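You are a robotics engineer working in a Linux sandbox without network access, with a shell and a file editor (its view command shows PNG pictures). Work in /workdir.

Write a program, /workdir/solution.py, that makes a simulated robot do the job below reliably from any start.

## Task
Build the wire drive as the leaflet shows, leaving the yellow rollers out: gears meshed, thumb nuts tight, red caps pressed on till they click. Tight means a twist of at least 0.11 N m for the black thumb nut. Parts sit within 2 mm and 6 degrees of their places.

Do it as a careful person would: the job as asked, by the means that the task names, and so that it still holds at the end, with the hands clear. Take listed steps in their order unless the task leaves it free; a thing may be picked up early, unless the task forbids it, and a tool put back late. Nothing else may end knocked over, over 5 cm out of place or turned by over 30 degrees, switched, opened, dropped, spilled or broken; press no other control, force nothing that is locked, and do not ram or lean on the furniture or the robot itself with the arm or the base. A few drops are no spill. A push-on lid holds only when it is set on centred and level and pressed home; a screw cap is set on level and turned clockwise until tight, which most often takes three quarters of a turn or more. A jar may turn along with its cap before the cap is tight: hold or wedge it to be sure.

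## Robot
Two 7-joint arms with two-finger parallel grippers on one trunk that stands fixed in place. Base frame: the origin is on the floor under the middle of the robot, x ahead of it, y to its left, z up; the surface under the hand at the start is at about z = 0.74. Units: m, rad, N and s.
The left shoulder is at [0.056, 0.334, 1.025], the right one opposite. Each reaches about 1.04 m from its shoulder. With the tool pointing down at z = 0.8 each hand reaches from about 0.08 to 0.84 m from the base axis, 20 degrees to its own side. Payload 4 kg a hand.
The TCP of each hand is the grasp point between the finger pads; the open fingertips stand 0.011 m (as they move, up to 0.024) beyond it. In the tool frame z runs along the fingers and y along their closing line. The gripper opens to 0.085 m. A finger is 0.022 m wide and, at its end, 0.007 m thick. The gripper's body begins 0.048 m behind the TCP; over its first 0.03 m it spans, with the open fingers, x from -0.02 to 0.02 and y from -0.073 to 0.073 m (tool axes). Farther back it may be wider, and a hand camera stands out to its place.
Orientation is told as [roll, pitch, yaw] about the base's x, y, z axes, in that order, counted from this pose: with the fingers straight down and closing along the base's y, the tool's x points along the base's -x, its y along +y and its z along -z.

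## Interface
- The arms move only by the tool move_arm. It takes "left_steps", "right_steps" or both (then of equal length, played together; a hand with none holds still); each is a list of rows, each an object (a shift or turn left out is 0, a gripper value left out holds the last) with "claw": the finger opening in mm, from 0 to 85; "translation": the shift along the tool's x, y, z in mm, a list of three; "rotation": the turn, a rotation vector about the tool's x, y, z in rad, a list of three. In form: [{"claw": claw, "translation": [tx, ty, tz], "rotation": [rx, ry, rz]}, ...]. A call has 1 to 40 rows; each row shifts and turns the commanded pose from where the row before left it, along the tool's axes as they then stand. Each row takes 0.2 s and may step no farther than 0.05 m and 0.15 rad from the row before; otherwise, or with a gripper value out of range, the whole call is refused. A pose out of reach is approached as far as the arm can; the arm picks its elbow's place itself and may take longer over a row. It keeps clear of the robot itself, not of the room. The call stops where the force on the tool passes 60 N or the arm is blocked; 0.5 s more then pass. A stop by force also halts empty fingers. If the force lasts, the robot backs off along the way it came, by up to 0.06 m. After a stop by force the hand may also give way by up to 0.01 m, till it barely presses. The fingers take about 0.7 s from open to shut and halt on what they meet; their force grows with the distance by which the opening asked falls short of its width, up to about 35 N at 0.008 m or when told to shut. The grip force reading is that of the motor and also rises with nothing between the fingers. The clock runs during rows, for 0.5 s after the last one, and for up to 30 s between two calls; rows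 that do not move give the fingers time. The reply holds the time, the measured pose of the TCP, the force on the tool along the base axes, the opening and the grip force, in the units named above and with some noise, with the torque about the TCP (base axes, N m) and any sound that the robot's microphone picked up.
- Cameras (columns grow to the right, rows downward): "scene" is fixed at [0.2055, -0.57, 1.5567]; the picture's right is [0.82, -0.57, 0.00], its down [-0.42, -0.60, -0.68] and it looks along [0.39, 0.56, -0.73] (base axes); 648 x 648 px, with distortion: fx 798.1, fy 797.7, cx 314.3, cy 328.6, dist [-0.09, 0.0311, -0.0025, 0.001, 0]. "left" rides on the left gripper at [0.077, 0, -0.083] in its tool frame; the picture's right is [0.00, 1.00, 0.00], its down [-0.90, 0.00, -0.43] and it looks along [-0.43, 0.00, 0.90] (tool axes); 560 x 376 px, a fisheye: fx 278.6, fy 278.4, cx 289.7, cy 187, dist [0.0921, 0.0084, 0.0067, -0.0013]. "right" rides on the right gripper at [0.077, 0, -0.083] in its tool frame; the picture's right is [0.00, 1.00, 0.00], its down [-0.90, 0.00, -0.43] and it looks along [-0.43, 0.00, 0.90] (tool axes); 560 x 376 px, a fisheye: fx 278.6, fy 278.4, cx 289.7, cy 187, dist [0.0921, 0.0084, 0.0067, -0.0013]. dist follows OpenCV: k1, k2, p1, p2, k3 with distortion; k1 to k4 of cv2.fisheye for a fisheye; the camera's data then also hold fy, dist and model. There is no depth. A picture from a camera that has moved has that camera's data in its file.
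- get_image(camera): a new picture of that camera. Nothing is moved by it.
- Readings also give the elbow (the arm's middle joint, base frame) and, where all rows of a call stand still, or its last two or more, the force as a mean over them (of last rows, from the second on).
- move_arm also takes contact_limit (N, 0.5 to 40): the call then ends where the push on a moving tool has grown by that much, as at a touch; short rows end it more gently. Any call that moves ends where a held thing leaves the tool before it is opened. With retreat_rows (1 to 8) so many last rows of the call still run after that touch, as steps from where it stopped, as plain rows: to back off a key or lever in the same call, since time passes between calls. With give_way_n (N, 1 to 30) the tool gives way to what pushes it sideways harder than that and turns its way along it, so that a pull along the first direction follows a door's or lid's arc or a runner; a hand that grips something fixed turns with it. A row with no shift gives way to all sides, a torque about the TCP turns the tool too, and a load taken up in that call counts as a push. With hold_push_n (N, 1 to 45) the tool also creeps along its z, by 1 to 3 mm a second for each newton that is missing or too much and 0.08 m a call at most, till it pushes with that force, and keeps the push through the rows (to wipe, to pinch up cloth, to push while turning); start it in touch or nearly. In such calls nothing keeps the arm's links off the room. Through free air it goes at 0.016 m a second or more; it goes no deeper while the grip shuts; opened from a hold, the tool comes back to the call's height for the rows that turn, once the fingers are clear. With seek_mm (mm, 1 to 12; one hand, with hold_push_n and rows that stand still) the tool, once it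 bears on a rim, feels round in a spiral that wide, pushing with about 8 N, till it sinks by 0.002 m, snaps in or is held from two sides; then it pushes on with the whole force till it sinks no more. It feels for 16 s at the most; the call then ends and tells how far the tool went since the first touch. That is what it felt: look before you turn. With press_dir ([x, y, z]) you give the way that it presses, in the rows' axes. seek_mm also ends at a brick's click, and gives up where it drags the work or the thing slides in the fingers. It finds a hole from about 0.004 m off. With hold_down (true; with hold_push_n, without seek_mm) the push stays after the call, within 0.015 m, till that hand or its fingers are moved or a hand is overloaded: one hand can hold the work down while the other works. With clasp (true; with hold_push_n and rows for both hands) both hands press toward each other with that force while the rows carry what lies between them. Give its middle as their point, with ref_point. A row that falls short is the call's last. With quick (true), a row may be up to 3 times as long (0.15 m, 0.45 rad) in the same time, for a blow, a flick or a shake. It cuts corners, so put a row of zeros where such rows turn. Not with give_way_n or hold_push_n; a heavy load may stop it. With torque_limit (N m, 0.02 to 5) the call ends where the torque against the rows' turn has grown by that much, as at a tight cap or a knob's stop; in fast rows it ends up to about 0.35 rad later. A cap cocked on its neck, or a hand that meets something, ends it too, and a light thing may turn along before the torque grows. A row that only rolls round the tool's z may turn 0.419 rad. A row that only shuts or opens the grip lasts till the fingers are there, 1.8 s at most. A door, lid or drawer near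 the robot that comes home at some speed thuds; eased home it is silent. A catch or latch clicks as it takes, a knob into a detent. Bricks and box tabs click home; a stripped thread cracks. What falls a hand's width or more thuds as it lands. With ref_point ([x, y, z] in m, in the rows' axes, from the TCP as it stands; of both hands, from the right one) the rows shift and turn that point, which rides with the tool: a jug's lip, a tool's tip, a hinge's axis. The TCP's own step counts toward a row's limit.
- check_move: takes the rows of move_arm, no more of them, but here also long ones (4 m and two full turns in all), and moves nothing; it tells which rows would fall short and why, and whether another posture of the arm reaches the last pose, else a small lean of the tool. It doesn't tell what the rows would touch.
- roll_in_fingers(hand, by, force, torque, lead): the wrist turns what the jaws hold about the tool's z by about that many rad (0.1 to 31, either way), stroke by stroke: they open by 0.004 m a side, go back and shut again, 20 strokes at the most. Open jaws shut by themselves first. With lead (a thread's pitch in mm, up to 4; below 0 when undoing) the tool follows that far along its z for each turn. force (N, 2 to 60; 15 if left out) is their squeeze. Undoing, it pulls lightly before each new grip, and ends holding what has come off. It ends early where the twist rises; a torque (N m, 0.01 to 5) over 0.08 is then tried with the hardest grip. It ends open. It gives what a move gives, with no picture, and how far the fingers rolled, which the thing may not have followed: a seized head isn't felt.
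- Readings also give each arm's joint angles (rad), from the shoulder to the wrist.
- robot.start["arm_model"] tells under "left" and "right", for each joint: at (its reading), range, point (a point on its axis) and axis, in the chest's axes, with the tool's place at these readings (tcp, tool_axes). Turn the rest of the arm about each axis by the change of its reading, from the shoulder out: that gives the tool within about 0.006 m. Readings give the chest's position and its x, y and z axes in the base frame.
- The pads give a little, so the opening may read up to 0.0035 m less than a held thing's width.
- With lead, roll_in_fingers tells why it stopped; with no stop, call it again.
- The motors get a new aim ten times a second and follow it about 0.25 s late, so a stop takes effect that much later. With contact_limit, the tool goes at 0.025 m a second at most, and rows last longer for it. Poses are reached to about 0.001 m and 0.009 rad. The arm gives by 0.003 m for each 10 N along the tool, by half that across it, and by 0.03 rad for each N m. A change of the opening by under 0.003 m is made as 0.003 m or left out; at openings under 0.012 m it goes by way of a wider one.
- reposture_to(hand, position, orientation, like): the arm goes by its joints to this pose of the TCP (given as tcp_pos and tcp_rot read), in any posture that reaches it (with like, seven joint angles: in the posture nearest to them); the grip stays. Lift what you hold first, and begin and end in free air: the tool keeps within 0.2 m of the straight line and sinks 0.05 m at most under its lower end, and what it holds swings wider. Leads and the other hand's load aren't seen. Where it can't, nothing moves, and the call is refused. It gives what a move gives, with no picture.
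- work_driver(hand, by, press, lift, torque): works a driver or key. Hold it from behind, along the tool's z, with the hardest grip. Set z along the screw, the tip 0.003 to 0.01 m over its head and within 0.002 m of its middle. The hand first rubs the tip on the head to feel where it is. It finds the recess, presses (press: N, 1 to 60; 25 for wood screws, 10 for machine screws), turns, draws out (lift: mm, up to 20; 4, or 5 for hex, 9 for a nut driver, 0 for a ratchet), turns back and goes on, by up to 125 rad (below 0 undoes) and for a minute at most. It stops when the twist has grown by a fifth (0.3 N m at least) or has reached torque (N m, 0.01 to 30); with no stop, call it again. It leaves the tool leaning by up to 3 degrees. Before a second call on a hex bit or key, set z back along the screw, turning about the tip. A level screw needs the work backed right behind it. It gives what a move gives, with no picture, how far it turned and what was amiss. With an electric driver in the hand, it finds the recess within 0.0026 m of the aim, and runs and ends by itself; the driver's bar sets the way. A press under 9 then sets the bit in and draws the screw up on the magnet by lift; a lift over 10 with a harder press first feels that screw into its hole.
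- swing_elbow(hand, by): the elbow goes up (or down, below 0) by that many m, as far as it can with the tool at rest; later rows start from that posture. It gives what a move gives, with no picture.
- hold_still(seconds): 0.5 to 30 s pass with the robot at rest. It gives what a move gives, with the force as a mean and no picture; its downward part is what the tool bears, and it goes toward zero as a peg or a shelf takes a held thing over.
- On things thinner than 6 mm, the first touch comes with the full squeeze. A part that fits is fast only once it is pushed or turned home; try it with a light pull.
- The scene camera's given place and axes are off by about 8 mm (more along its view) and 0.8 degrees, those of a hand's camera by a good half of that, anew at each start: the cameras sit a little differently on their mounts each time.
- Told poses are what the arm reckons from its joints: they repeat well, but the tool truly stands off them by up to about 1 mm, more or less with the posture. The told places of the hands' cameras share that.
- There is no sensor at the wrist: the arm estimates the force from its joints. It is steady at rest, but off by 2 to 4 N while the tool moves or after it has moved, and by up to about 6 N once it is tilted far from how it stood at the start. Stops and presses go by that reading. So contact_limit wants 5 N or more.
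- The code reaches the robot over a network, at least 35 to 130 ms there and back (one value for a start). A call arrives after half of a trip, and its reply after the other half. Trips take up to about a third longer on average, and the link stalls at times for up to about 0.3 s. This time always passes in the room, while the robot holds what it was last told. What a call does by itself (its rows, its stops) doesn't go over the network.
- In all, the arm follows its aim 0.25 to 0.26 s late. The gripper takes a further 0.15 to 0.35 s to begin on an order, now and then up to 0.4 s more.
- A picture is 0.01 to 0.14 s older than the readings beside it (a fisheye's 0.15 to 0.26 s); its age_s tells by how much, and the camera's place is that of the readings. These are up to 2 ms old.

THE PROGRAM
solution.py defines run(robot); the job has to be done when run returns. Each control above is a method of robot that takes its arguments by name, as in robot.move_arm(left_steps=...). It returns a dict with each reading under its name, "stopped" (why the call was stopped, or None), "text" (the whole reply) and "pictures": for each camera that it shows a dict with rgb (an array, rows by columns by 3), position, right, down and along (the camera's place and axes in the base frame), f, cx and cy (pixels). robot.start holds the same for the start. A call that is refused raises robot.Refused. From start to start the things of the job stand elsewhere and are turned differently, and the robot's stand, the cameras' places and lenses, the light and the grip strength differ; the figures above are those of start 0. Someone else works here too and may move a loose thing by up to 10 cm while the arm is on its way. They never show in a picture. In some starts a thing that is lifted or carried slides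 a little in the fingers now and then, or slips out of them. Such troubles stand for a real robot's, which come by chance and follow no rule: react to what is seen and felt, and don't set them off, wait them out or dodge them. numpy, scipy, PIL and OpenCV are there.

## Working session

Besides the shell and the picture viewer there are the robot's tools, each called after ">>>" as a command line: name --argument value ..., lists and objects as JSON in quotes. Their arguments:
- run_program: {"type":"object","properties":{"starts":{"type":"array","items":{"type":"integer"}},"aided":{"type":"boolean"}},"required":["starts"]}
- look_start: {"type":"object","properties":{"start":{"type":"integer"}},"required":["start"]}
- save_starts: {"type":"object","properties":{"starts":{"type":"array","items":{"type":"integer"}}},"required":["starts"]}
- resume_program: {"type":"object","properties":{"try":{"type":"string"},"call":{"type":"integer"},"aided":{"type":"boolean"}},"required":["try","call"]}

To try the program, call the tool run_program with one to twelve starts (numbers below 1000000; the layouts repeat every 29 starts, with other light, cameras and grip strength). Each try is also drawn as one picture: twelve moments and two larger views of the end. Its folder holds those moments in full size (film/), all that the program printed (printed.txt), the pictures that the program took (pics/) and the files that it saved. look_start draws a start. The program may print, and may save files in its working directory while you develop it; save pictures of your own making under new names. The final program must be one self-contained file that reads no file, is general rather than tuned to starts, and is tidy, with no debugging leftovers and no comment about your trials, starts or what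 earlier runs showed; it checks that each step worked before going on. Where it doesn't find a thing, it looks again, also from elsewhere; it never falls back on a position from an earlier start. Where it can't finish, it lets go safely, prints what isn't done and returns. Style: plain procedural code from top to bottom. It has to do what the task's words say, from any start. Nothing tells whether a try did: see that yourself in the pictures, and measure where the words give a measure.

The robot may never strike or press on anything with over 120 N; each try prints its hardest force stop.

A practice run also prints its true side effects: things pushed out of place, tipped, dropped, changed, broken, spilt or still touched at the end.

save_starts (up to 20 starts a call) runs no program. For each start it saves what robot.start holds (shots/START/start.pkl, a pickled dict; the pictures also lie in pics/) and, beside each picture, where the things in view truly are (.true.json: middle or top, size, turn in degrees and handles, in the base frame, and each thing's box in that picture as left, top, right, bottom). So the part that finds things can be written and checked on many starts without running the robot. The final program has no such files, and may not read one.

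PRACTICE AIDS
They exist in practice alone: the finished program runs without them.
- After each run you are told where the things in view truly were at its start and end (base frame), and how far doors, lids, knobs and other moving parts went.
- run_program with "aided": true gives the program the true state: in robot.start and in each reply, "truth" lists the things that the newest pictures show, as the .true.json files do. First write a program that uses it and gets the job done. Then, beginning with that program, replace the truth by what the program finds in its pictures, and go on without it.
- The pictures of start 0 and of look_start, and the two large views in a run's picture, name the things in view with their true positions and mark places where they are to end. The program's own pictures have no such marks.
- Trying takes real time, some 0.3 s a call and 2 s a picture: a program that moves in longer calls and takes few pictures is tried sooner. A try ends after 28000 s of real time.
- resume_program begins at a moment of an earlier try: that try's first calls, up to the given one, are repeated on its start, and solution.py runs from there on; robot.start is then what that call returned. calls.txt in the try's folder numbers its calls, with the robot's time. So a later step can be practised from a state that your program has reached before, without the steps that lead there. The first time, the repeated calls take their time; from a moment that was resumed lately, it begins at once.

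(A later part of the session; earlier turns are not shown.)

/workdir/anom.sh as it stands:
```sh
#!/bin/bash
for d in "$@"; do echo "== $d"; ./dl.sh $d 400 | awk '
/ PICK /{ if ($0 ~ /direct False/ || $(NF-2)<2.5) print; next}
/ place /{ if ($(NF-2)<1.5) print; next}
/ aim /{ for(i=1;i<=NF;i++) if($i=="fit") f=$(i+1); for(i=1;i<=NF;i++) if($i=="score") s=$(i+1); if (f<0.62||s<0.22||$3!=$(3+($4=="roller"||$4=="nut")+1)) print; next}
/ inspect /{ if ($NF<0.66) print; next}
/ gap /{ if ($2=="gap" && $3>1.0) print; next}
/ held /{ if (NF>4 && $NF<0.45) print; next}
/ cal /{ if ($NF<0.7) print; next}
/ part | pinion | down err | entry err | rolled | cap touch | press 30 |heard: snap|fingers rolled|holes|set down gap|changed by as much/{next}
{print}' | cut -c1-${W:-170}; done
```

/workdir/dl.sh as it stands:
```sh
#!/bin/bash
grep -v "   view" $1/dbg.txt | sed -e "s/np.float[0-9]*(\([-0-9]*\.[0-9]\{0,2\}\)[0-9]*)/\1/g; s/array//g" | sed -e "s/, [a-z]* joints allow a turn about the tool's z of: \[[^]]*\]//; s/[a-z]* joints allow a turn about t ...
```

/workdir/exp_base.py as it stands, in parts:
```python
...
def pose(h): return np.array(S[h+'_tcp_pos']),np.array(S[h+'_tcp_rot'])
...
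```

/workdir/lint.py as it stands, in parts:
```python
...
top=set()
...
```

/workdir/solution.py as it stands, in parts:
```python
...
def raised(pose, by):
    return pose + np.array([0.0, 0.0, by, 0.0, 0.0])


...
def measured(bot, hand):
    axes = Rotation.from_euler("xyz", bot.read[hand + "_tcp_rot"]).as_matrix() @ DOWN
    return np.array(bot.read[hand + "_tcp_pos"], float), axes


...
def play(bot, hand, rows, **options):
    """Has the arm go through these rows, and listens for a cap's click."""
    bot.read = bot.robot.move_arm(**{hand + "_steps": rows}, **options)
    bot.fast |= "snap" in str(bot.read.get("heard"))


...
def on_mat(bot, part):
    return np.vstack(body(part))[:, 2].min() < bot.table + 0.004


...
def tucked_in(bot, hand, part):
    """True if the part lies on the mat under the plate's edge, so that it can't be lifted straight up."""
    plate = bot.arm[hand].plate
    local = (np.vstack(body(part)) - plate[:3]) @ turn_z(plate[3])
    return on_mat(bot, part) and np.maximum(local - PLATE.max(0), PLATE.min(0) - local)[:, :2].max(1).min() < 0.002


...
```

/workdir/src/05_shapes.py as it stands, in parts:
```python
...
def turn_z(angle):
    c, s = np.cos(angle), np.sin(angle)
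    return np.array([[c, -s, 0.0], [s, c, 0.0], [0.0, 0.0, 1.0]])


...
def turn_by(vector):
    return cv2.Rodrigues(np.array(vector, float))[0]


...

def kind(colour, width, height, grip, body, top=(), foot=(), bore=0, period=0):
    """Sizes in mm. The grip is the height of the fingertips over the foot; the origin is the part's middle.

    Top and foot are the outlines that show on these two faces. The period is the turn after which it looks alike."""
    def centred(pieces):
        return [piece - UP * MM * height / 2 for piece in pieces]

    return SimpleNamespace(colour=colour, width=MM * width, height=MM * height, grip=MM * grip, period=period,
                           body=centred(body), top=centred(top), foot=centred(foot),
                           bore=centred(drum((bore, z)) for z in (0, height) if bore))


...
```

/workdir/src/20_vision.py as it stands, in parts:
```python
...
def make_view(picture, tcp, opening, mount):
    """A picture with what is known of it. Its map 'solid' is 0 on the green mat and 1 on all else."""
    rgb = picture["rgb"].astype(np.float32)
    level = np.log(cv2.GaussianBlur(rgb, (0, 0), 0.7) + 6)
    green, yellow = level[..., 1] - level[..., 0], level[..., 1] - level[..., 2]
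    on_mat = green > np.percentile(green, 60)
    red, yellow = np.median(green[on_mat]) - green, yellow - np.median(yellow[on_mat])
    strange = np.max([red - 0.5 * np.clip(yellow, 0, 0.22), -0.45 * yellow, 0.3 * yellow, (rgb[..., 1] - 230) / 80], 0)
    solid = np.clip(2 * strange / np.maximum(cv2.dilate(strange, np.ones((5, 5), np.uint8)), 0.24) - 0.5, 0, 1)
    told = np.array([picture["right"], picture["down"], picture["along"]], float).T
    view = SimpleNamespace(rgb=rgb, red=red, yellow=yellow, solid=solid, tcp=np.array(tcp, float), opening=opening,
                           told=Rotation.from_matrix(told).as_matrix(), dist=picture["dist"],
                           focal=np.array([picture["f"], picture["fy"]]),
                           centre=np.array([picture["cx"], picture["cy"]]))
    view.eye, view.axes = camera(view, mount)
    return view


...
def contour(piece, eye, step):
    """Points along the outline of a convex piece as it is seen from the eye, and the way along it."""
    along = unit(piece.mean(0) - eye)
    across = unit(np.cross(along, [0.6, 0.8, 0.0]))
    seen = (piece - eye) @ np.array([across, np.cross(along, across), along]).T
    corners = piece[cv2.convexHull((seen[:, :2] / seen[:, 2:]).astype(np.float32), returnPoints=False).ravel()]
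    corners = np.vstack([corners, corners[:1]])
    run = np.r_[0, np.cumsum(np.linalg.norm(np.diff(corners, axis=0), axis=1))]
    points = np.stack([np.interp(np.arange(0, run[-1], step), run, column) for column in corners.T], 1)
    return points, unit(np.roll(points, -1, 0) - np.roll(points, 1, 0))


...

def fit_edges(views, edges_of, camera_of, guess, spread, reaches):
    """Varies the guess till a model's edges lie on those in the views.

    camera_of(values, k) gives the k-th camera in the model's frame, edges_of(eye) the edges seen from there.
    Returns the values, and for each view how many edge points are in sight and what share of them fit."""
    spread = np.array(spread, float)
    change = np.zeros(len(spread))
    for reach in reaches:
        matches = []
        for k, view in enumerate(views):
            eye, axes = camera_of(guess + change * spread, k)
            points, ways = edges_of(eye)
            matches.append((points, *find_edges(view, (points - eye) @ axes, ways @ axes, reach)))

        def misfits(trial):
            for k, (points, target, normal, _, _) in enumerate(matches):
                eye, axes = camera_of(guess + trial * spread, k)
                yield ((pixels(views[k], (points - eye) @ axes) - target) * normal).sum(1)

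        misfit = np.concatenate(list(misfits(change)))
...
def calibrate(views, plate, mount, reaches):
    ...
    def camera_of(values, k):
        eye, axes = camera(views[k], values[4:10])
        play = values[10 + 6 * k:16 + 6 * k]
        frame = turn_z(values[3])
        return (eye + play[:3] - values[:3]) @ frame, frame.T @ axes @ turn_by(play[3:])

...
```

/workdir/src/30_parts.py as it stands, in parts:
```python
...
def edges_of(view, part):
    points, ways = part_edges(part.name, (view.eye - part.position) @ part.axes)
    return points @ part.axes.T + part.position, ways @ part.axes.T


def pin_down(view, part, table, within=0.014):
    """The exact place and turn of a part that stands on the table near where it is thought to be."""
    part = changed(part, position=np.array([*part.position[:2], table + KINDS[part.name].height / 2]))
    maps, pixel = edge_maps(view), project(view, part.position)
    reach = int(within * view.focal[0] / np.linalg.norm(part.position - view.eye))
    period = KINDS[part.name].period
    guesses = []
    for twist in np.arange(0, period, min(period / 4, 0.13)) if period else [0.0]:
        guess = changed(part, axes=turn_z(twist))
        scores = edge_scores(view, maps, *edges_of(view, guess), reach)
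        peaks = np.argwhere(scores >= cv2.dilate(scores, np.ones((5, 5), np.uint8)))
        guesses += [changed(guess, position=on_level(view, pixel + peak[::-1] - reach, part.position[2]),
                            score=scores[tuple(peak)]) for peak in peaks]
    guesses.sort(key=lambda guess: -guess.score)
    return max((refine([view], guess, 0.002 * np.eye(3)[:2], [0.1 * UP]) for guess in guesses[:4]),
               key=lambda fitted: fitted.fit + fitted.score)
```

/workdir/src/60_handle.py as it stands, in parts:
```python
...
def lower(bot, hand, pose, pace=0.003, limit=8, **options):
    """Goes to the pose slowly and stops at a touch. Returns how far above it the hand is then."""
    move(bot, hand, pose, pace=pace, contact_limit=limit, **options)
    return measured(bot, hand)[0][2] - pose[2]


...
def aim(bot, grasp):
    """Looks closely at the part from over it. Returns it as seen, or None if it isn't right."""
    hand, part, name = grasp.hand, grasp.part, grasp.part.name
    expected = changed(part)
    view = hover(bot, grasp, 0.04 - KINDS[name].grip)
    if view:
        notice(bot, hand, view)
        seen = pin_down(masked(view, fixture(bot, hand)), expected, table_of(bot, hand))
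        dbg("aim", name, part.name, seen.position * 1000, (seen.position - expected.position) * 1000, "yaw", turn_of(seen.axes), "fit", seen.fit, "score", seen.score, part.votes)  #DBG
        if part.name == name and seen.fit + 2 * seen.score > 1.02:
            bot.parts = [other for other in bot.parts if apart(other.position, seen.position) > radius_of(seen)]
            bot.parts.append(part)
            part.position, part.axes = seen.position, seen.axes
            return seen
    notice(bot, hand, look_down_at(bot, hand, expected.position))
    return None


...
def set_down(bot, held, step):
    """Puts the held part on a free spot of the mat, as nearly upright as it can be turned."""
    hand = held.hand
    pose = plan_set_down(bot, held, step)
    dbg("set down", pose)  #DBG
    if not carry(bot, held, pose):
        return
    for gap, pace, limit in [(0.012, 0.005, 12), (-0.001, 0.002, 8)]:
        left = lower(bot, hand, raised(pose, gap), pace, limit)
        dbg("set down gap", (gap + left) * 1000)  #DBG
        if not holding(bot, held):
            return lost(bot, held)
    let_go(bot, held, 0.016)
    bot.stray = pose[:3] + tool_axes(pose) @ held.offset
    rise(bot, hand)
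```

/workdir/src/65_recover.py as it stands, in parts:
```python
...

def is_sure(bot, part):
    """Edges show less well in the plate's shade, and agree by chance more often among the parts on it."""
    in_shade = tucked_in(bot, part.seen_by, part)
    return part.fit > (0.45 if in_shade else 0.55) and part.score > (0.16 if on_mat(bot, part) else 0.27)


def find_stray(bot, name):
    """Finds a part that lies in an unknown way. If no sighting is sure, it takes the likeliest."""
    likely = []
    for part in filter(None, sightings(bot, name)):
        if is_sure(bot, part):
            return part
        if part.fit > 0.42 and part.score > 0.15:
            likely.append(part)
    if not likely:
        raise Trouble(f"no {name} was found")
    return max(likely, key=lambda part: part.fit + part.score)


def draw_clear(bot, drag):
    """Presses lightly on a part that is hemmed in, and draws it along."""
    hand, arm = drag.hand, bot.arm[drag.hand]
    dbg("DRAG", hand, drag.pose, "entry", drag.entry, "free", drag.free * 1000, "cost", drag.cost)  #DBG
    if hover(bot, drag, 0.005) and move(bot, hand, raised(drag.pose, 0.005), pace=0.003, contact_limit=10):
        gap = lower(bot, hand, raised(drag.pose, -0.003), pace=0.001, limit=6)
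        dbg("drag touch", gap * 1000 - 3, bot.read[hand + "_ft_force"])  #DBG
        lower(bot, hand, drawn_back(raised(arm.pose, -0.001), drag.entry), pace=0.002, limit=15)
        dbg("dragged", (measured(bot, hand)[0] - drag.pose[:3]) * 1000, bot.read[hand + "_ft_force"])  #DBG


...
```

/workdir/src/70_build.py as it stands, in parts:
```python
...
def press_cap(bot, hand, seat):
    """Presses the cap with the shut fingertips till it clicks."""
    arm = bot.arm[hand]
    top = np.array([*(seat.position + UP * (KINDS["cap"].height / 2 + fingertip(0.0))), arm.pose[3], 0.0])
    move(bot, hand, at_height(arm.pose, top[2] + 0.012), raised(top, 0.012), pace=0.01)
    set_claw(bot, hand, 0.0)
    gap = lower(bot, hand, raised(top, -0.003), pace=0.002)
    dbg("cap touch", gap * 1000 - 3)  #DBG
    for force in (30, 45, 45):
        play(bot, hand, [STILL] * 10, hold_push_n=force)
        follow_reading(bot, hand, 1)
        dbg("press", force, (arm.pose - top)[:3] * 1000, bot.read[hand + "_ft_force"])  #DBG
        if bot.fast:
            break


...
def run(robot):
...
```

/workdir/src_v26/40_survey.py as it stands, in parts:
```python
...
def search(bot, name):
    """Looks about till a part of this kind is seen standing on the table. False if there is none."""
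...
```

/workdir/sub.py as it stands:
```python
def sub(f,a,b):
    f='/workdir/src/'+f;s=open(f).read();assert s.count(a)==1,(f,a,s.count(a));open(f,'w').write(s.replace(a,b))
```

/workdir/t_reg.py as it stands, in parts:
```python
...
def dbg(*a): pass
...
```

>>> run_program --starts '[94,96,99,101,104,107]'

```text
start 94: the program ran to its end; ended at 925 s after 317 calls; force stops 0; side effects: none; picture: runs/032_start94/film.png
truly, at the start (base frame, m): drive gear middle [0.633, -0.132, 0.75], turned 158.0 degrees; grooved blue roller middle [0.651, 0.048, 0.746], turned -137.0 degrees; drive gear middle [0.447, 0.093, 0.75], turned 67.0 degrees; grooved blue roller middle [0.428, -0.255, 0.746], turned 125.0 degrees; drive gear middle [0.632, 0.145, 0.75], turned 63.0 degrees; plain black roller middle [0.487, -0.168, 0.746], turned -128.0 degrees; drive gear middle [0.703, 0.16, 0.75], turned 42.0 degrees; plain black roller middle [0.469, 0.015, 0.746], turned -90.0 degrees; brass wire guide middle [0.513, 0.268, 0.754], turned -93.0 degrees; black thumb nut middle [0.588, 0.25, 0.753], turned 116.0 degrees; red axle cap middle [0.806, -0.204, 0.746], turned -28.0 degrees; black thumb nut middle [0.355, 0.198, 0.753], turned 47.0 degrees; red axle cap middle [0.644, -0.23, 0.746], turned -167.0 degrees; grooved yellow roller middle [0.525, -0.27, 0.746], turned -90.0 degrees; grooved yellow roller middle [0.593, -0.27, 0.746], turned -90.0 degrees; burnt insulator middle [0.53, -0.47, 0.746], turned -90.0 degrees
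truly, at the end (base frame, m): drive gear middle [0.557, -0.04, 0.796], turned 133.0 degrees; grooved blue roller middle [0.557, -0.04, 0.8], turned 41.0 degrees; drive gear middle [0.557, 0.02, 0.796], turned 107.0 degrees; grooved blue roller middle [0.557, 0.02, 0.8], turned 173.0 degrees; drive gear middle [0.593, 0.02, 0.796], turned 163.0 degrees; plain black roller middle [0.593, -0.04, 0.8], turned -87.0 degrees; drive gear middle [0.593, -0.04, 0.796], turned 18.0 degrees; plain black roller middle [0.593, 0.021, 0.8], turned -116.0 degrees; brass wire guide middle [0.575, -0.009, 0.808], turned -92.0 degrees; black thumb nut middle [0.557, 0.02, 0.82], turned 90.0 degrees; red axle cap middle [0.593, -0.04, 0.813], turned -55.0 degrees; black thumb nut middle [0.557, -0.04, 0.82], turned 37.0 degrees; red axle cap middle [0.593, 0.02, 0.813], turned 93.0 degrees; silver nozzle middle [0.55, -0.58, 0.897], turned -90.0 degrees; burnt insulator middle [0.53, -0.47, 0.746], turned -90.0 degrees; grooved yellow roller middle [0.525, -0.27, 0.746], turned -90.0 degrees
The wire drive is built.
real 994 s, clock 925, pictures 70

start 96: the program ran to its end; ended at 1000 s after 351 calls; force stops 0; side effects: none; picture: runs/032_start96/film.png
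truly, at the start (base frame, m): drive gear middle [0.678, 0.149, 0.75], turned -82.0 degrees; grooved blue roller middle [0.579, 0.221, 0.746], turned 179.0 degrees; drive gear middle [0.633, 0.292, 0.75], turned -36.0 degrees; grooved blue roller middle [0.536, -0.15, 0.746], turned -32.0 degrees; drive gear middle [0.405, 0.14, 0.75], turned -48.0 degrees; plain black roller middle [0.464, 0.046, 0.746], turned 4.0 degrees; drive gear middle [0.79, 0.05, 0.75], turned 63.0 degrees; plain black roller middle [0.532, -0.029, 0.746], turned -104.0 degrees; brass wire guide middle [0.502, 0.202, 0.754], turned 149.0 degrees; black thumb nut middle [0.547, 0.127, 0.753], turned 55.0 degrees; red axle cap middle [0.678, -0.176, 0.746], turned 44.0 degrees; black thumb nut middle [0.555, 0.299, 0.753], turned 171.0 degrees; red axle cap middle [0.459, -0.104, 0.746], turned -13.0 degrees; grooved yellow roller middle [0.575, -0.27, 0.746], turned -90.0 degrees; grooved yellow roller middle [0.643, -0.27, 0.746], turned -90.0 degrees; burnt insulator middle [0.58, -0.47, 0.746], turned -90.0 degrees
truly, at the end (base frame, m): drive gear middle [0.643, 0.02, 0.796], turned 3.0 degrees; grooved blue roller middle [0.607, 0.02, 0.8], turned 139.0 degrees; drive gear middle [0.607, -0.04, 0.796], turned 33.0 degrees; grooved blue roller middle [0.607, -0.04, 0.8], turned 1.0 degrees; drive gear middle [0.607, 0.02, 0.796], turned -12.0 degrees; plain black roller middle [0.644, -0.04, 0.8], turned 19.0 degrees; drive gear middle [0.643, -0.04, 0.796], turned 96.0 degrees; plain black roller middle [0.644, 0.02, 0.8], turned -101.0 degrees; brass wire guide middle [0.625, -0.01, 0.808], turned 89.0 degrees; black thumb nut middle [0.607, -0.04, 0.82], turned 41.0 degrees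; red axle cap middle [0.643, -0.04, 0.813], turned 58.0 degrees; black thumb nut middle [0.607, 0.02, 0.82], turned 153.0 degrees; red axle cap middle [0.643, 0.02, 0.813], turned -127.0 degrees; silver nozzle middle [0.6, -0.58, 0.897], turned -90.0 degrees; burnt insulator middle [0.58, -0.47, 0.746], turned -90.0 degrees; grooved yellow roller middle [0.575, -0.27, 0.746], turned -90.0 degrees
The black roller slipped out of the fingers.
The black roller slipped out of the fingers.
The wire drive is built.
real 1063 s, clock 1000, pictures 84

start 99: the program ran to its end; ended at 991 s after 340 calls; force stops 0; side effects: none; picture: runs/032_start99/film.png
truly, at the start (base frame, m): drive gear middle [0.479, -0.088, 0.75], turned 39.0 degrees; grooved blue roller middle [0.549, -0.111, 0.746], turned 151.0 degrees; drive gear middle [0.436, 0.237, 0.75], turned 124.0 degrees; grooved blue roller middle [0.798, -0.244, 0.746], turned 13.0 degrees; drive gear middle [0.599, 0.092, 0.75], turned 164.0 degrees; plain black roller middle [0.42, -0.16, 0.746], turned -106.0 degrees; drive gear middle [0.446, -0.005, 0.75], turned -16.0 degrees; plain black roller middle [0.751, -0.059, 0.746], turned -28.0 degrees; brass wire guide middle [0.633, 0.317, 0.754], turned -157.0 degrees; black thumb nut middle [0.604, 0.211, 0.753], turned -51.0 degrees; red axle cap middle [0.462, 0.064, 0.746], turned -139.0 degrees; black thumb nut middle [0.546, 0.17, 0.753], turned 76.0 degrees; red axle cap middle [0.684, -0.061, 0.746], turned 87.0 degrees; grooved yellow roller middle [0.525, -0.27, 0.746], turned -90.0 degrees; grooved yellow roller middle [0.593, -0.27, 0.746], turned -90.0 degrees; silver nozzle middle [0.55, -0.58, 0.897], turned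 -90.0 degrees
truly, at the end (base frame, m): drive gear middle [0.557, -0.039, 0.796], turned 14.0 degrees; grooved blue roller middle [0.556, 0.02, 0.8], turned 74.0 degrees; drive gear middle [0.593, 0.02, 0.796], turned 62.0 degrees; grooved blue roller middle [0.557, -0.039, 0.8], turned 17.0 degrees; drive gear middle [0.593, -0.039, 0.796], turned -44.0 degrees; plain black roller middle [0.593, 0.021, 0.8], turned -80.0 degrees; drive gear middle [0.557, 0.02, 0.796], turned -133.0 degrees; plain black roller middle [0.593, -0.039, 0.8], turned 139.0 degrees; brass wire guide middle [0.575, -0.009, 0.808], turned -89.0 degrees; black thumb nut middle [0.557, 0.02, 0.82], turned -69.0 degrees; red axle cap middle [0.593, 0.02, 0.813], turned -135.0 degrees; black thumb nut middle [0.557, -0.04, 0.82], turned 60.0 degrees; red axle cap middle [0.593, -0.04, 0.813], turned 89.0 degrees; silver nozzle middle [0.55, -0.58, 0.897], turned -90.0 degrees; burnt insulator middle [0.53, -0.47, 0.746], turned -90.0 degrees; grooved yellow roller middle [0.525, -0.27, 0.746], turned -90.0 degrees
The wire drive is built.
real 1054 s, clock 991, pictures 78

start 101: the program ran to its end; ended at 916 s after 313 calls; force stops 0; side effects: none; picture: runs/032_start101/film.png
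truly, at the start (base frame, m): drive gear middle [0.424, 0.319, 0.75], turned 94.0 degrees; grooved blue roller middle [0.655, -0.209, 0.746], turned 119.0 degrees; drive gear middle [0.57, -0.117, 0.75], turned 168.0 degrees; grooved blue roller middle [0.665, -0.083, 0.746], turned -13.0 degrees; drive gear middle [0.475, 0.21, 0.75], turned 130.0 degrees; plain black roller middle [0.406, -0.075, 0.746], turned 86.0 degrees; drive gear middle [0.423, 0.106, 0.75], turned -99.0 degrees; plain black roller middle [0.4, 0.01, 0.746], turned -26.0 degrees; brass wire guide middle [0.578, 0.241, 0.754], turned 124.0 degrees; black thumb nut middle [0.608, 0.04, 0.753], turned -178.0 degrees; red axle cap middle [0.465, -0.125, 0.746], turned -91.0 degrees; black thumb nut middle [0.68, 0.071, 0.753], turned 63.0 degrees; red axle cap middle [0.475, 0.107, 0.746], turned 160.0 degrees; grooved yellow roller middle [0.543, -0.27, 0.746], turned -90.0 degrees; grooved yellow roller middle [0.475, -0.27, 0.746], turned -90.0 degrees; burnt insulator middle [0.48, -0.47, 0.746], turned -90.0 degrees
truly, at the end (base frame, m): drive gear middle [0.543, 0.02, 0.796], turned 24.0 degrees; grooved blue roller middle [0.507, 0.02, 0.8], turned 168.0 degrees; drive gear middle [0.507, 0.02, 0.796], turned 65.0 degrees; grooved blue roller middle [0.507, -0.039, 0.8], turned 20.0 degrees; drive gear middle [0.543, -0.04, 0.796], turned 111.0 degrees; plain black roller middle [0.543, 0.02, 0.8], turned 104.0 degrees; drive gear middle [0.507, -0.04, 0.796], turned -144.0 degrees; plain black roller middle [0.544, -0.04, 0.8], turned -7.0 degrees; brass wire guide middle [0.525, -0.01, 0.808], turned 89.0 degrees; black thumb nut middle [0.507, -0.04, 0.82], turned -22.0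 degrees; red axle cap middle [0.543, -0.04, 0.813], turned -59.0 degrees; black thumb nut middle [0.507, 0.02, 0.82], turned 50.0 degrees; red axle cap middle [0.543, 0.02, 0.813], turned 132.0 degrees; silver nozzle middle [0.5, -0.58, 0.897], turned -90.0 degrees; burnt insulator middle [0.48, -0.47, 0.746], turned -90.0 degrees; grooved yellow roller middle [0.475, -0.27, 0.746], turned -90.0 degrees
The gear slipped out of the fingers.
The wire drive is built.
real 1051 s, clock 916, pictures 71

start 104: the program ran to its end; ended at 1065 s after 389 calls; force stops 0; side effects: none; picture: runs/032_start104/film.png
truly, at the start (base frame, m): drive gear middle [0.605, 0.235, 0.75], turned -175.0 degrees; grooved blue roller middle [0.74, 0.006, 0.746], turned -73.0 degrees; drive gear middle [0.428, -0.036, 0.75], turned 167.0 degrees; grooved blue roller middle [0.546, -0.129, 0.746], turned 50.0 degrees; drive gear middle [0.677, 0.094, 0.75], turned -101.0 degrees; plain black roller middle [0.732, -0.11, 0.746], turned -68.0 degrees; drive gear middle [0.751, 0.187, 0.75], turned 77.0 degrees; plain black roller middle [0.486, -0.132, 0.746], turned -2.0 degrees; brass wire guide middle [0.486, 0.181, 0.754], turned -132.0 degrees; black thumb nut middle [0.508, 0.263, 0.753], turned -166.0 degrees; red axle cap middle [0.537, 0.106, 0.746], turned -88.0 degrees; black thumb nut middle [0.65, -0.067, 0.753], turned 104.0 degrees; red axle cap middle [0.474, -0.237, 0.746], turned -176.0 degrees; grooved yellow roller middle [0.525, -0.27, 0.746], turned -90.0 degrees; grooved yellow roller middle [0.593, -0.27, 0.746], turned -90.0 degrees; copper contact tip middle [0.55, -0.58, 0.927], turned -90.0 degrees
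truly, at the end (base frame, m): drive gear middle [0.557, -0.04, 0.796], turned -85.0 degrees; grooved blue roller middle [0.556, -0.04, 0.8], turned -31.0 degrees; drive gear middle [0.557, 0.02, 0.796], turned 45.0 degrees; grooved blue roller middle [0.557, 0.021, 0.8], turned 130.0 degrees; drive gear middle [0.593, 0.02, 0.796], turned 1.0 degrees; plain black roller middle [0.593, -0.039, 0.8], turned -71.0 degrees; drive gear middle [0.593, -0.04, 0.796], turned 95.0 degrees; plain black roller middle [0.594, 0.02, 0.8], turned 23.0 degrees; brass wire guide middle [0.575, -0.01, 0.808], turned -89.0 degrees; black thumb nut middle [0.557, 0.02, 0.82], turned 169.0 degrees; red axle cap middle [0.593, -0.04, 0.813], turned -11.0 degrees; black thumb nut middle [0.557, -0.04, 0.82], turned -119.0 degrees; red axle cap middle [0.593, 0.02, 0.813], turned 84.0 degrees; copper contact tip middle [0.55, -0.58, 0.927], turned -90.0 degrees; silver nozzle middle [0.55, -0.58, 0.897], turned -90.0 degrees; burnt insulator middle [0.53, -0.47, 0.746], turned -90.0 degrees
The blue roller slipped out of the fingers.
The wire drive is built.
real 1141 s, clock 1065, pictures 94

start 107: the program ran to its end; ended at 912 s after 315 calls; force stops 0; side effects: none; picture: runs/032_start107/film.png
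truly, at the start (base frame, m): drive gear middle [0.621, -0.121, 0.75], turned 89.0 degrees; grooved blue roller middle [0.579, 0.145, 0.746], turned -161.0 degrees; drive gear middle [0.331, 0.22, 0.75], turned -3.0 degrees; grooved blue roller middle [0.351, -0.306, 0.746], turned 138.0 degrees; drive gear middle [0.557, 0.028, 0.75], turned 1.0 degrees; plain black roller middle [0.422, 0.002, 0.746], turned 26.0 degrees; drive gear middle [0.463, 0.12, 0.75], turned 156.0 degrees; plain black roller middle [0.646, 0.148, 0.746], turned -5.0 degrees; brass wire guide middle [0.301, 0.132, 0.754], turned -102.0 degrees; black thumb nut middle [0.363, 0.026, 0.753], turned -122.0 degrees; red axle cap middle [0.348, -0.146, 0.746], turned -139.0 degrees; black thumb nut middle [0.62, 0.049, 0.753], turned 175.0 degrees; red axle cap middle [0.478, 0.036, 0.746], turned -81.0 degrees; grooved yellow roller middle [0.475, -0.32, 0.746], turned -90.0 degrees; grooved yellow roller middle [0.543, -0.32, 0.746], turned -90.0 degrees; burnt insulator middle [0.48, -0.52, 0.746], turned -90.0 degrees
truly, at the end (base frame, m): drive gear middle [0.507, -0.03, 0.796], turned 7.0 degrees; grooved blue roller middle [0.507, -0.09, 0.8], turned 159.0 degrees; drive gear middle [0.543, -0.03, 0.796], turned -55.0 degrees; grooved blue roller middle [0.507, -0.029, 0.8], turned -165.0 degrees; drive gear middle [0.543, -0.09, 0.796], turned -164.0 degrees; plain black roller middle [0.543, -0.03, 0.8], turned 8.0 degrees; drive gear middle [0.507, -0.09, 0.796], turned 113.0 degrees; plain black roller middle [0.543, -0.09, 0.8], turned -39.0 degrees; brass wire guide middle [0.525, -0.06, 0.808], turned -90.0 degrees; black thumb nut middle [0.507, -0.03, 0.82], turned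 -118.0 degrees; red axle cap middle [0.543, -0.03, 0.813], turned 99.0 degrees; black thumb nut middle [0.507, -0.09, 0.82], turned 161.0 degrees; red axle cap middle [0.543, -0.09, 0.813], turned -30.0 degrees; grooved yellow roller middle [0.475, -0.32, 0.746], turned -90.0 degrees; silver nozzle middle [0.5, -0.63, 0.897], turned -90.0 degrees; burnt insulator middle [0.48, -0.52, 0.746], turned -90.0 degrees
The wire drive is built.
real 972 s, clock 912, pictures 69
```

```bash
cd /workdir && W=140 ./anom.sh runs/032_* | grep -v -E "new thing|set down \[|examine .*, 0\.[6-9][0-9], 0\.[3-5][0-9]\)$|direct False free 6" | head -70
```

```text
== runs/032_start101
 167.2 gap 5.701 [ 0.245 -0.713] [1.8, 1.3, -1.6]
 167.2 in fingers [ 0.275 -0.874  5.147] tilt 3.052 0.767 0.215
 170.2 gap 5.101 [ 0.245 -0.413] [1.4, -1.3, -1.7]
 170.2 in fingers [ 0.172 -0.299  5.031] tilt 2.086 0.748 0.215
 173.1 gap 7.301 [ 0.345 -0.313] [1.3, -1.7, -0.7]
 173.1 in fingers [ 0.612 -0.377  6.804] tilt 3.392 0.762 0.214
 181.3 inspect ('gear', -18, -30, 0, 0) [0.173 0.167 0.742] 0.025 0.575
 613.5 aim thumb nut thumb nut [608.287  39.814 752.3  ] [ 0.528 -0.311  0.   ] yaw 0.001 fit 0.563 score 0.310 {thumb nut: 3.592}
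== runs/032_start104
  92.9 gap 5.898 [-0.219 -0.081] [-1.5, -1.3, -0.1]
  92.9 in fingers [-0.38  -0.001  0.52 ] tilt 0.681 0.682 0.225
 131.2 gap 2.300 [-0.23  -0.338] [1.4, 0.8, 2.9]
 131.2 in fingers [ 0.014 -0.406  0.247] tilt 0.477 0.705 0.239
 474.8 examine black roller [453.241  -6.739 740.2  ] 5 (([455.644,  -7.322, 746.119]), 3.95, 0.56, 0.32)
 506.3 inspect ('black roller', 18, -30, 8, 8) [ 0.305 -0.074  0.757] 0.001 0.627
 764.7 aim thumb nut thumb nut [649.862 -66.725 753.2  ] [-0.49  -0.765  0.   ] yaw -0.000 fit 0.524 score 0.342 {thumb nut: 5.093}
 780.6 gap 1.102 [ 0.15  -0.918] [-1.7, -3.5, 4.1]
== runs/032_start107
 157.0 PICK gear right [ 0.56   0.029  0.774 -1.95   0.   ] direct True free 1.881 cost 7.293
 171.3 replan -0.000 0.002 0.000
 171.3 PICK gear left [0.558 0.038 0.775 1.448 0.45 ] direct False free 4.159 cost 12.725
 637.1 gap 1.101 [-0.303 -0.239] [0.2, 2.7, 4.8]
== runs/032_start94
 247.2 aim blue roller blue roller [650.97   48.532 745.952] [-0.49  -0.233  0.   ] yaw -0.011 fit 0.612 score 0.535 {blue roller: 1.244}
 366.5 aim thumb nut thumb nut [587.829 250.303 752.952] [0.614 0.093 0.   ] yaw 0.020 fit 0.602 score 0.405 {thumb nut: 6.848}
== runs/032_start96
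 413.6 examine black roller [501.462  98.194 740.071] 5 (([504.138,  97.948, 746.335]), 2.04, 0.59, 0.33)
 497.1 gap 1.499 [-0.217 -0.238] [-2.6, 0.7, 5.0]
== runs/032_start99
 338.2 inspect ('black roller', 18, 30, 8, 8) [ 0.342  0.091 -0.029] 0.002 0.643
 345.6 aim black roller black roller [751.567 -59.267 745.989] [ 1.618 -0.689  0.009] yaw 0.003 fit 0.596 score 0.341 {black roller: 4.821, 
 345.6 replan None 0.006 0.000
 357.2 replan None 0.006 0.000
```

```bash
cd /workdir && cat runs/02[3-9]*/dbg.txt runs/03*/dbg.txt runs/022*/dbg.txt | grep " examine " | sed -e "s/np.float[0-9]*(\([-0-9]*\.[0-9]\{0,3\}\)[0-9]*)/\1/g; s/array//g" | python3 -c "
import sys,re
rows=[]
for l in sys.stdin:
    m=re.search(r'examine (plate )?(.*?) (\[.*?\] )?\d \(\(\[(.*?)\]\), (\S+), (\S+), (\S+)\)',l)
    if m: rows.append((float(m[6])+2*float(m[7]),bool(m[1]),m[2],m[4],m[5],m[6],m[7]))
print(len(rows))
for r in sorted(set(rows)):
    if .66<r[0]<1.25: print('%.2f'%r[0],*r[1:])
"
```

```text
217
0.71 False gear  530.307, -370.172,  742.815 1.190 0.333 0.190
0.74 True cap 17.337, 33.372, 35.405 24.467 0.333 0.206
0.75 True black roller  -9.092, -31.815,   4.367 42.853 0.400 0.173
0.76 True black roller -21.167,  35.254,  22.527 39.233 0.371 0.196
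0.76 True guide -33.105,  16.09 ,  -2.776 125.781 0.521 0.121
0.83 False black roller  579.942, -108.252,  745.308 3.201 0.479 0.176
0.85 False black roller  579.473, -107.785,  746.185 8.441 0.477 0.188
0.89 False black roller  579.479, -107.803,  746.004 2.218 0.539 0.175
1.01 True cap 25.723, -5.792, 11.244 97.830 0.553 0.228
1.03 True cap 26.082, -4.59 , 11.448 92.281 0.564 0.235
1.06 True cap 26.006, -4.255, 11.568 91.109 0.569 0.245
1.08 False black roller  701.093, -132.473,  745.029 4.050 0.646 0.217
1.08 False gear 491.436,  99.049, 752.008 131.470 0.682 0.199
1.10 True cap 26.194, -4.206, 11.669 90.578 0.629 0.234
1.10 True cap 26.123, -4.335, 11.72  90.342 0.616 0.243
1.10 True cap 26.138, -4.321, 11.654 90.491 0.619 0.242
1.10 True cap 26.111, -4.525, 11.914 91.385 0.596 0.254
1.10 True cap 26.149, -4.426, 11.671 91.139 0.618 0.243
1.11 True cap 25.972, -4.336, 11.585 90.837 0.626 0.243
1.11 True cap 26.011, -4.355, 11.707 90.802 0.609 0.252
1.12 True cap 26.042, -4.216, 11.65  90.924 0.620 0.252
1.12 True cap 26.154, -4.538, 11.621 91.919 0.635 0.245
1.13 True cap 25.938, -4.408, 11.786 91.539 0.632 0.250
1.15 True cap 26.129, -4.218, 11.818 90.619 0.636 0.255
1.16 False thumb nut  453.37 , -102.361,  752.009 87.687 0.687 0.238
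1.19 False gear 440.352, 102.109, 752.579 131.491 0.714 0.238
1.19 False black roller 431.715,  -9.221, 745.8   3.658 0.574 0.309
1.21 False black roller 455.644,  -7.322, 746.119 3.954 0.560 0.326
```

```bash
cd /workdir && python3 - <<'EOF'
from sub import sub
sub('30_parts.py','''def pin_down(view''','''def agreement(part):
    """How well a fitted part agrees with the views, by the share of its edges that fit and by their strength."""
    return part.fit + 2 * part.score


def pin_down(view''')
sub('60_handle.py','seen.fit + 2 * seen.score > 1.02:','agreement(seen) > 1.02:')
sub('65_recover.py','''def is_sure(bot, part):
    """Edges show less well in the plate's shade, and agree by chance more often among the parts on it."""
    in_shade = tucked_in(bot, part.seen_by, part)
    return part.fit > (0.45 if in_shade else 0.55) and part.score > (0.16 if on_mat(bot, part) else 0.27)''','''def is_sure(bot, part):
    """Among the parts on the plate, edges agree by chance more often than on the mat."""
    return agreement(part) > (0.85 if on_mat(bot, part) else 1.05)''')
sub('65_recover.py','''        if part.fit > 0.42 and part.score > 0.15:''','''        if agreement(part) > 0.78:''')
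sub('65_recover.py','''    return max(likely, key=lambda part: part.fit + part.score)''','''    return max(likely, key=agreement)''')
sub('60_handle.py','''        left = lower(bot, hand, raised(pose, gap), pace, limit)
        dbg("set down gap", (gap + left) * 1000)  #DBG''','''        lower(bot, hand, raised(pose, gap), pace, limit)
        dbg("set down gap", (measured(bot, hand)[0][2] - pose[2]) * 1000)  #DBG''')
sub('65_recover.py','''        gap = lower(bot, hand, raised(drag.pose, -0.003), pace=0.001, limit=6)
        dbg("drag touch", gap * 1000 - 3,''','''        lower(bot, hand, raised(drag.pose, -0.003), pace=0.001, limit=6)
        dbg("drag touch", (measured(bot, hand)[0][2] - drag.pose[2]) * 1000,''')
sub('70_build.py','''    gap = lower(bot, hand, raised(top, -0.003), pace=0.002)
    dbg("cap touch", gap * 1000 - 3)  #DBG''','''    lower(bot, hand, raised(top, -0.003), pace=0.002)
    dbg("cap touch", (measured(bot, hand)[0][2] - top[2]) * 1000)  #DBG''')
sub('05_shapes.py','def kind(colour, width, height, grip, body, top','def kind(colour, width, height, grip, bulk, top')
sub('05_shapes.py','body=centred(body), top','body=centred(bulk), top')
sub('20_vision.py','''    on_mat = green > np.percentile(green, 60)
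    red, yellow = np.median(green[on_mat]) - green, yellow - np.median(yellow[on_mat])''','''    mat = green > np.percentile(green, 60)
    red, yellow = np.median(green[mat]) - green, yellow - np.median(yellow[mat])''')
sub('20_vision.py','''    run = np.r_[0, np.cumsum(np.linalg.norm(np.diff(corners, axis=0), axis=1))]
    points = np.stack([np.interp(np.arange(0, run[-1], step), run, column) for column in corners.T], 1)''','''    length = np.r_[0, np.cumsum(np.linalg.norm(np.diff(corners, axis=0), axis=1))]
    points = np.stack([np.interp(np.arange(0, length[-1], step), length, column) for column in corners.T], 1)''')
sub('20_vision.py','def fit_edges(views, edges_of, camera_of','def fit_edges(views, edges_from, camera_of')
sub('20_vision.py','edges_of(eye) the edges','edges_from(eye) the edges')
sub('20_vision.py','points, ways = edges_of(eye)','points, ways = edges_from(eye)')
sub('20_vision.py','''        play = values[10 + 6 * k:16 + 6 * k]
        frame = turn_z(values[3])
        return (eye + play[:3] - values[:3]) @ frame, frame.T @ axes @ turn_by(play[3:])''','''        slack = values[10 + 6 * k:16 + 6 * k]
        frame = turn_z(values[3])
        return (eye + slack[:3] - values[:3]) @ frame, frame.T @ axes @ turn_by(slack[3:])''')
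EOF
python3 build.py; python3 lint.py; awk 'length>120' solution.py; python3 t_reg.py src > o2.txt; diff o1.txt o2.txt; python3 build.py dev exp/force.py
```

```text
1746 lines
unused top {'run'}
drum undefined {'at'}
move undefined {'pace', 'rest', 'claw'}
[]
1c1
< (np.float32(1.4834644), array([0.574, 0.09 , 0.786, 0.   ]))
---
> (np.float32(1.4834641), array([0.574, 0.09 , 0.786, 0.   ]))
1856 lines
```

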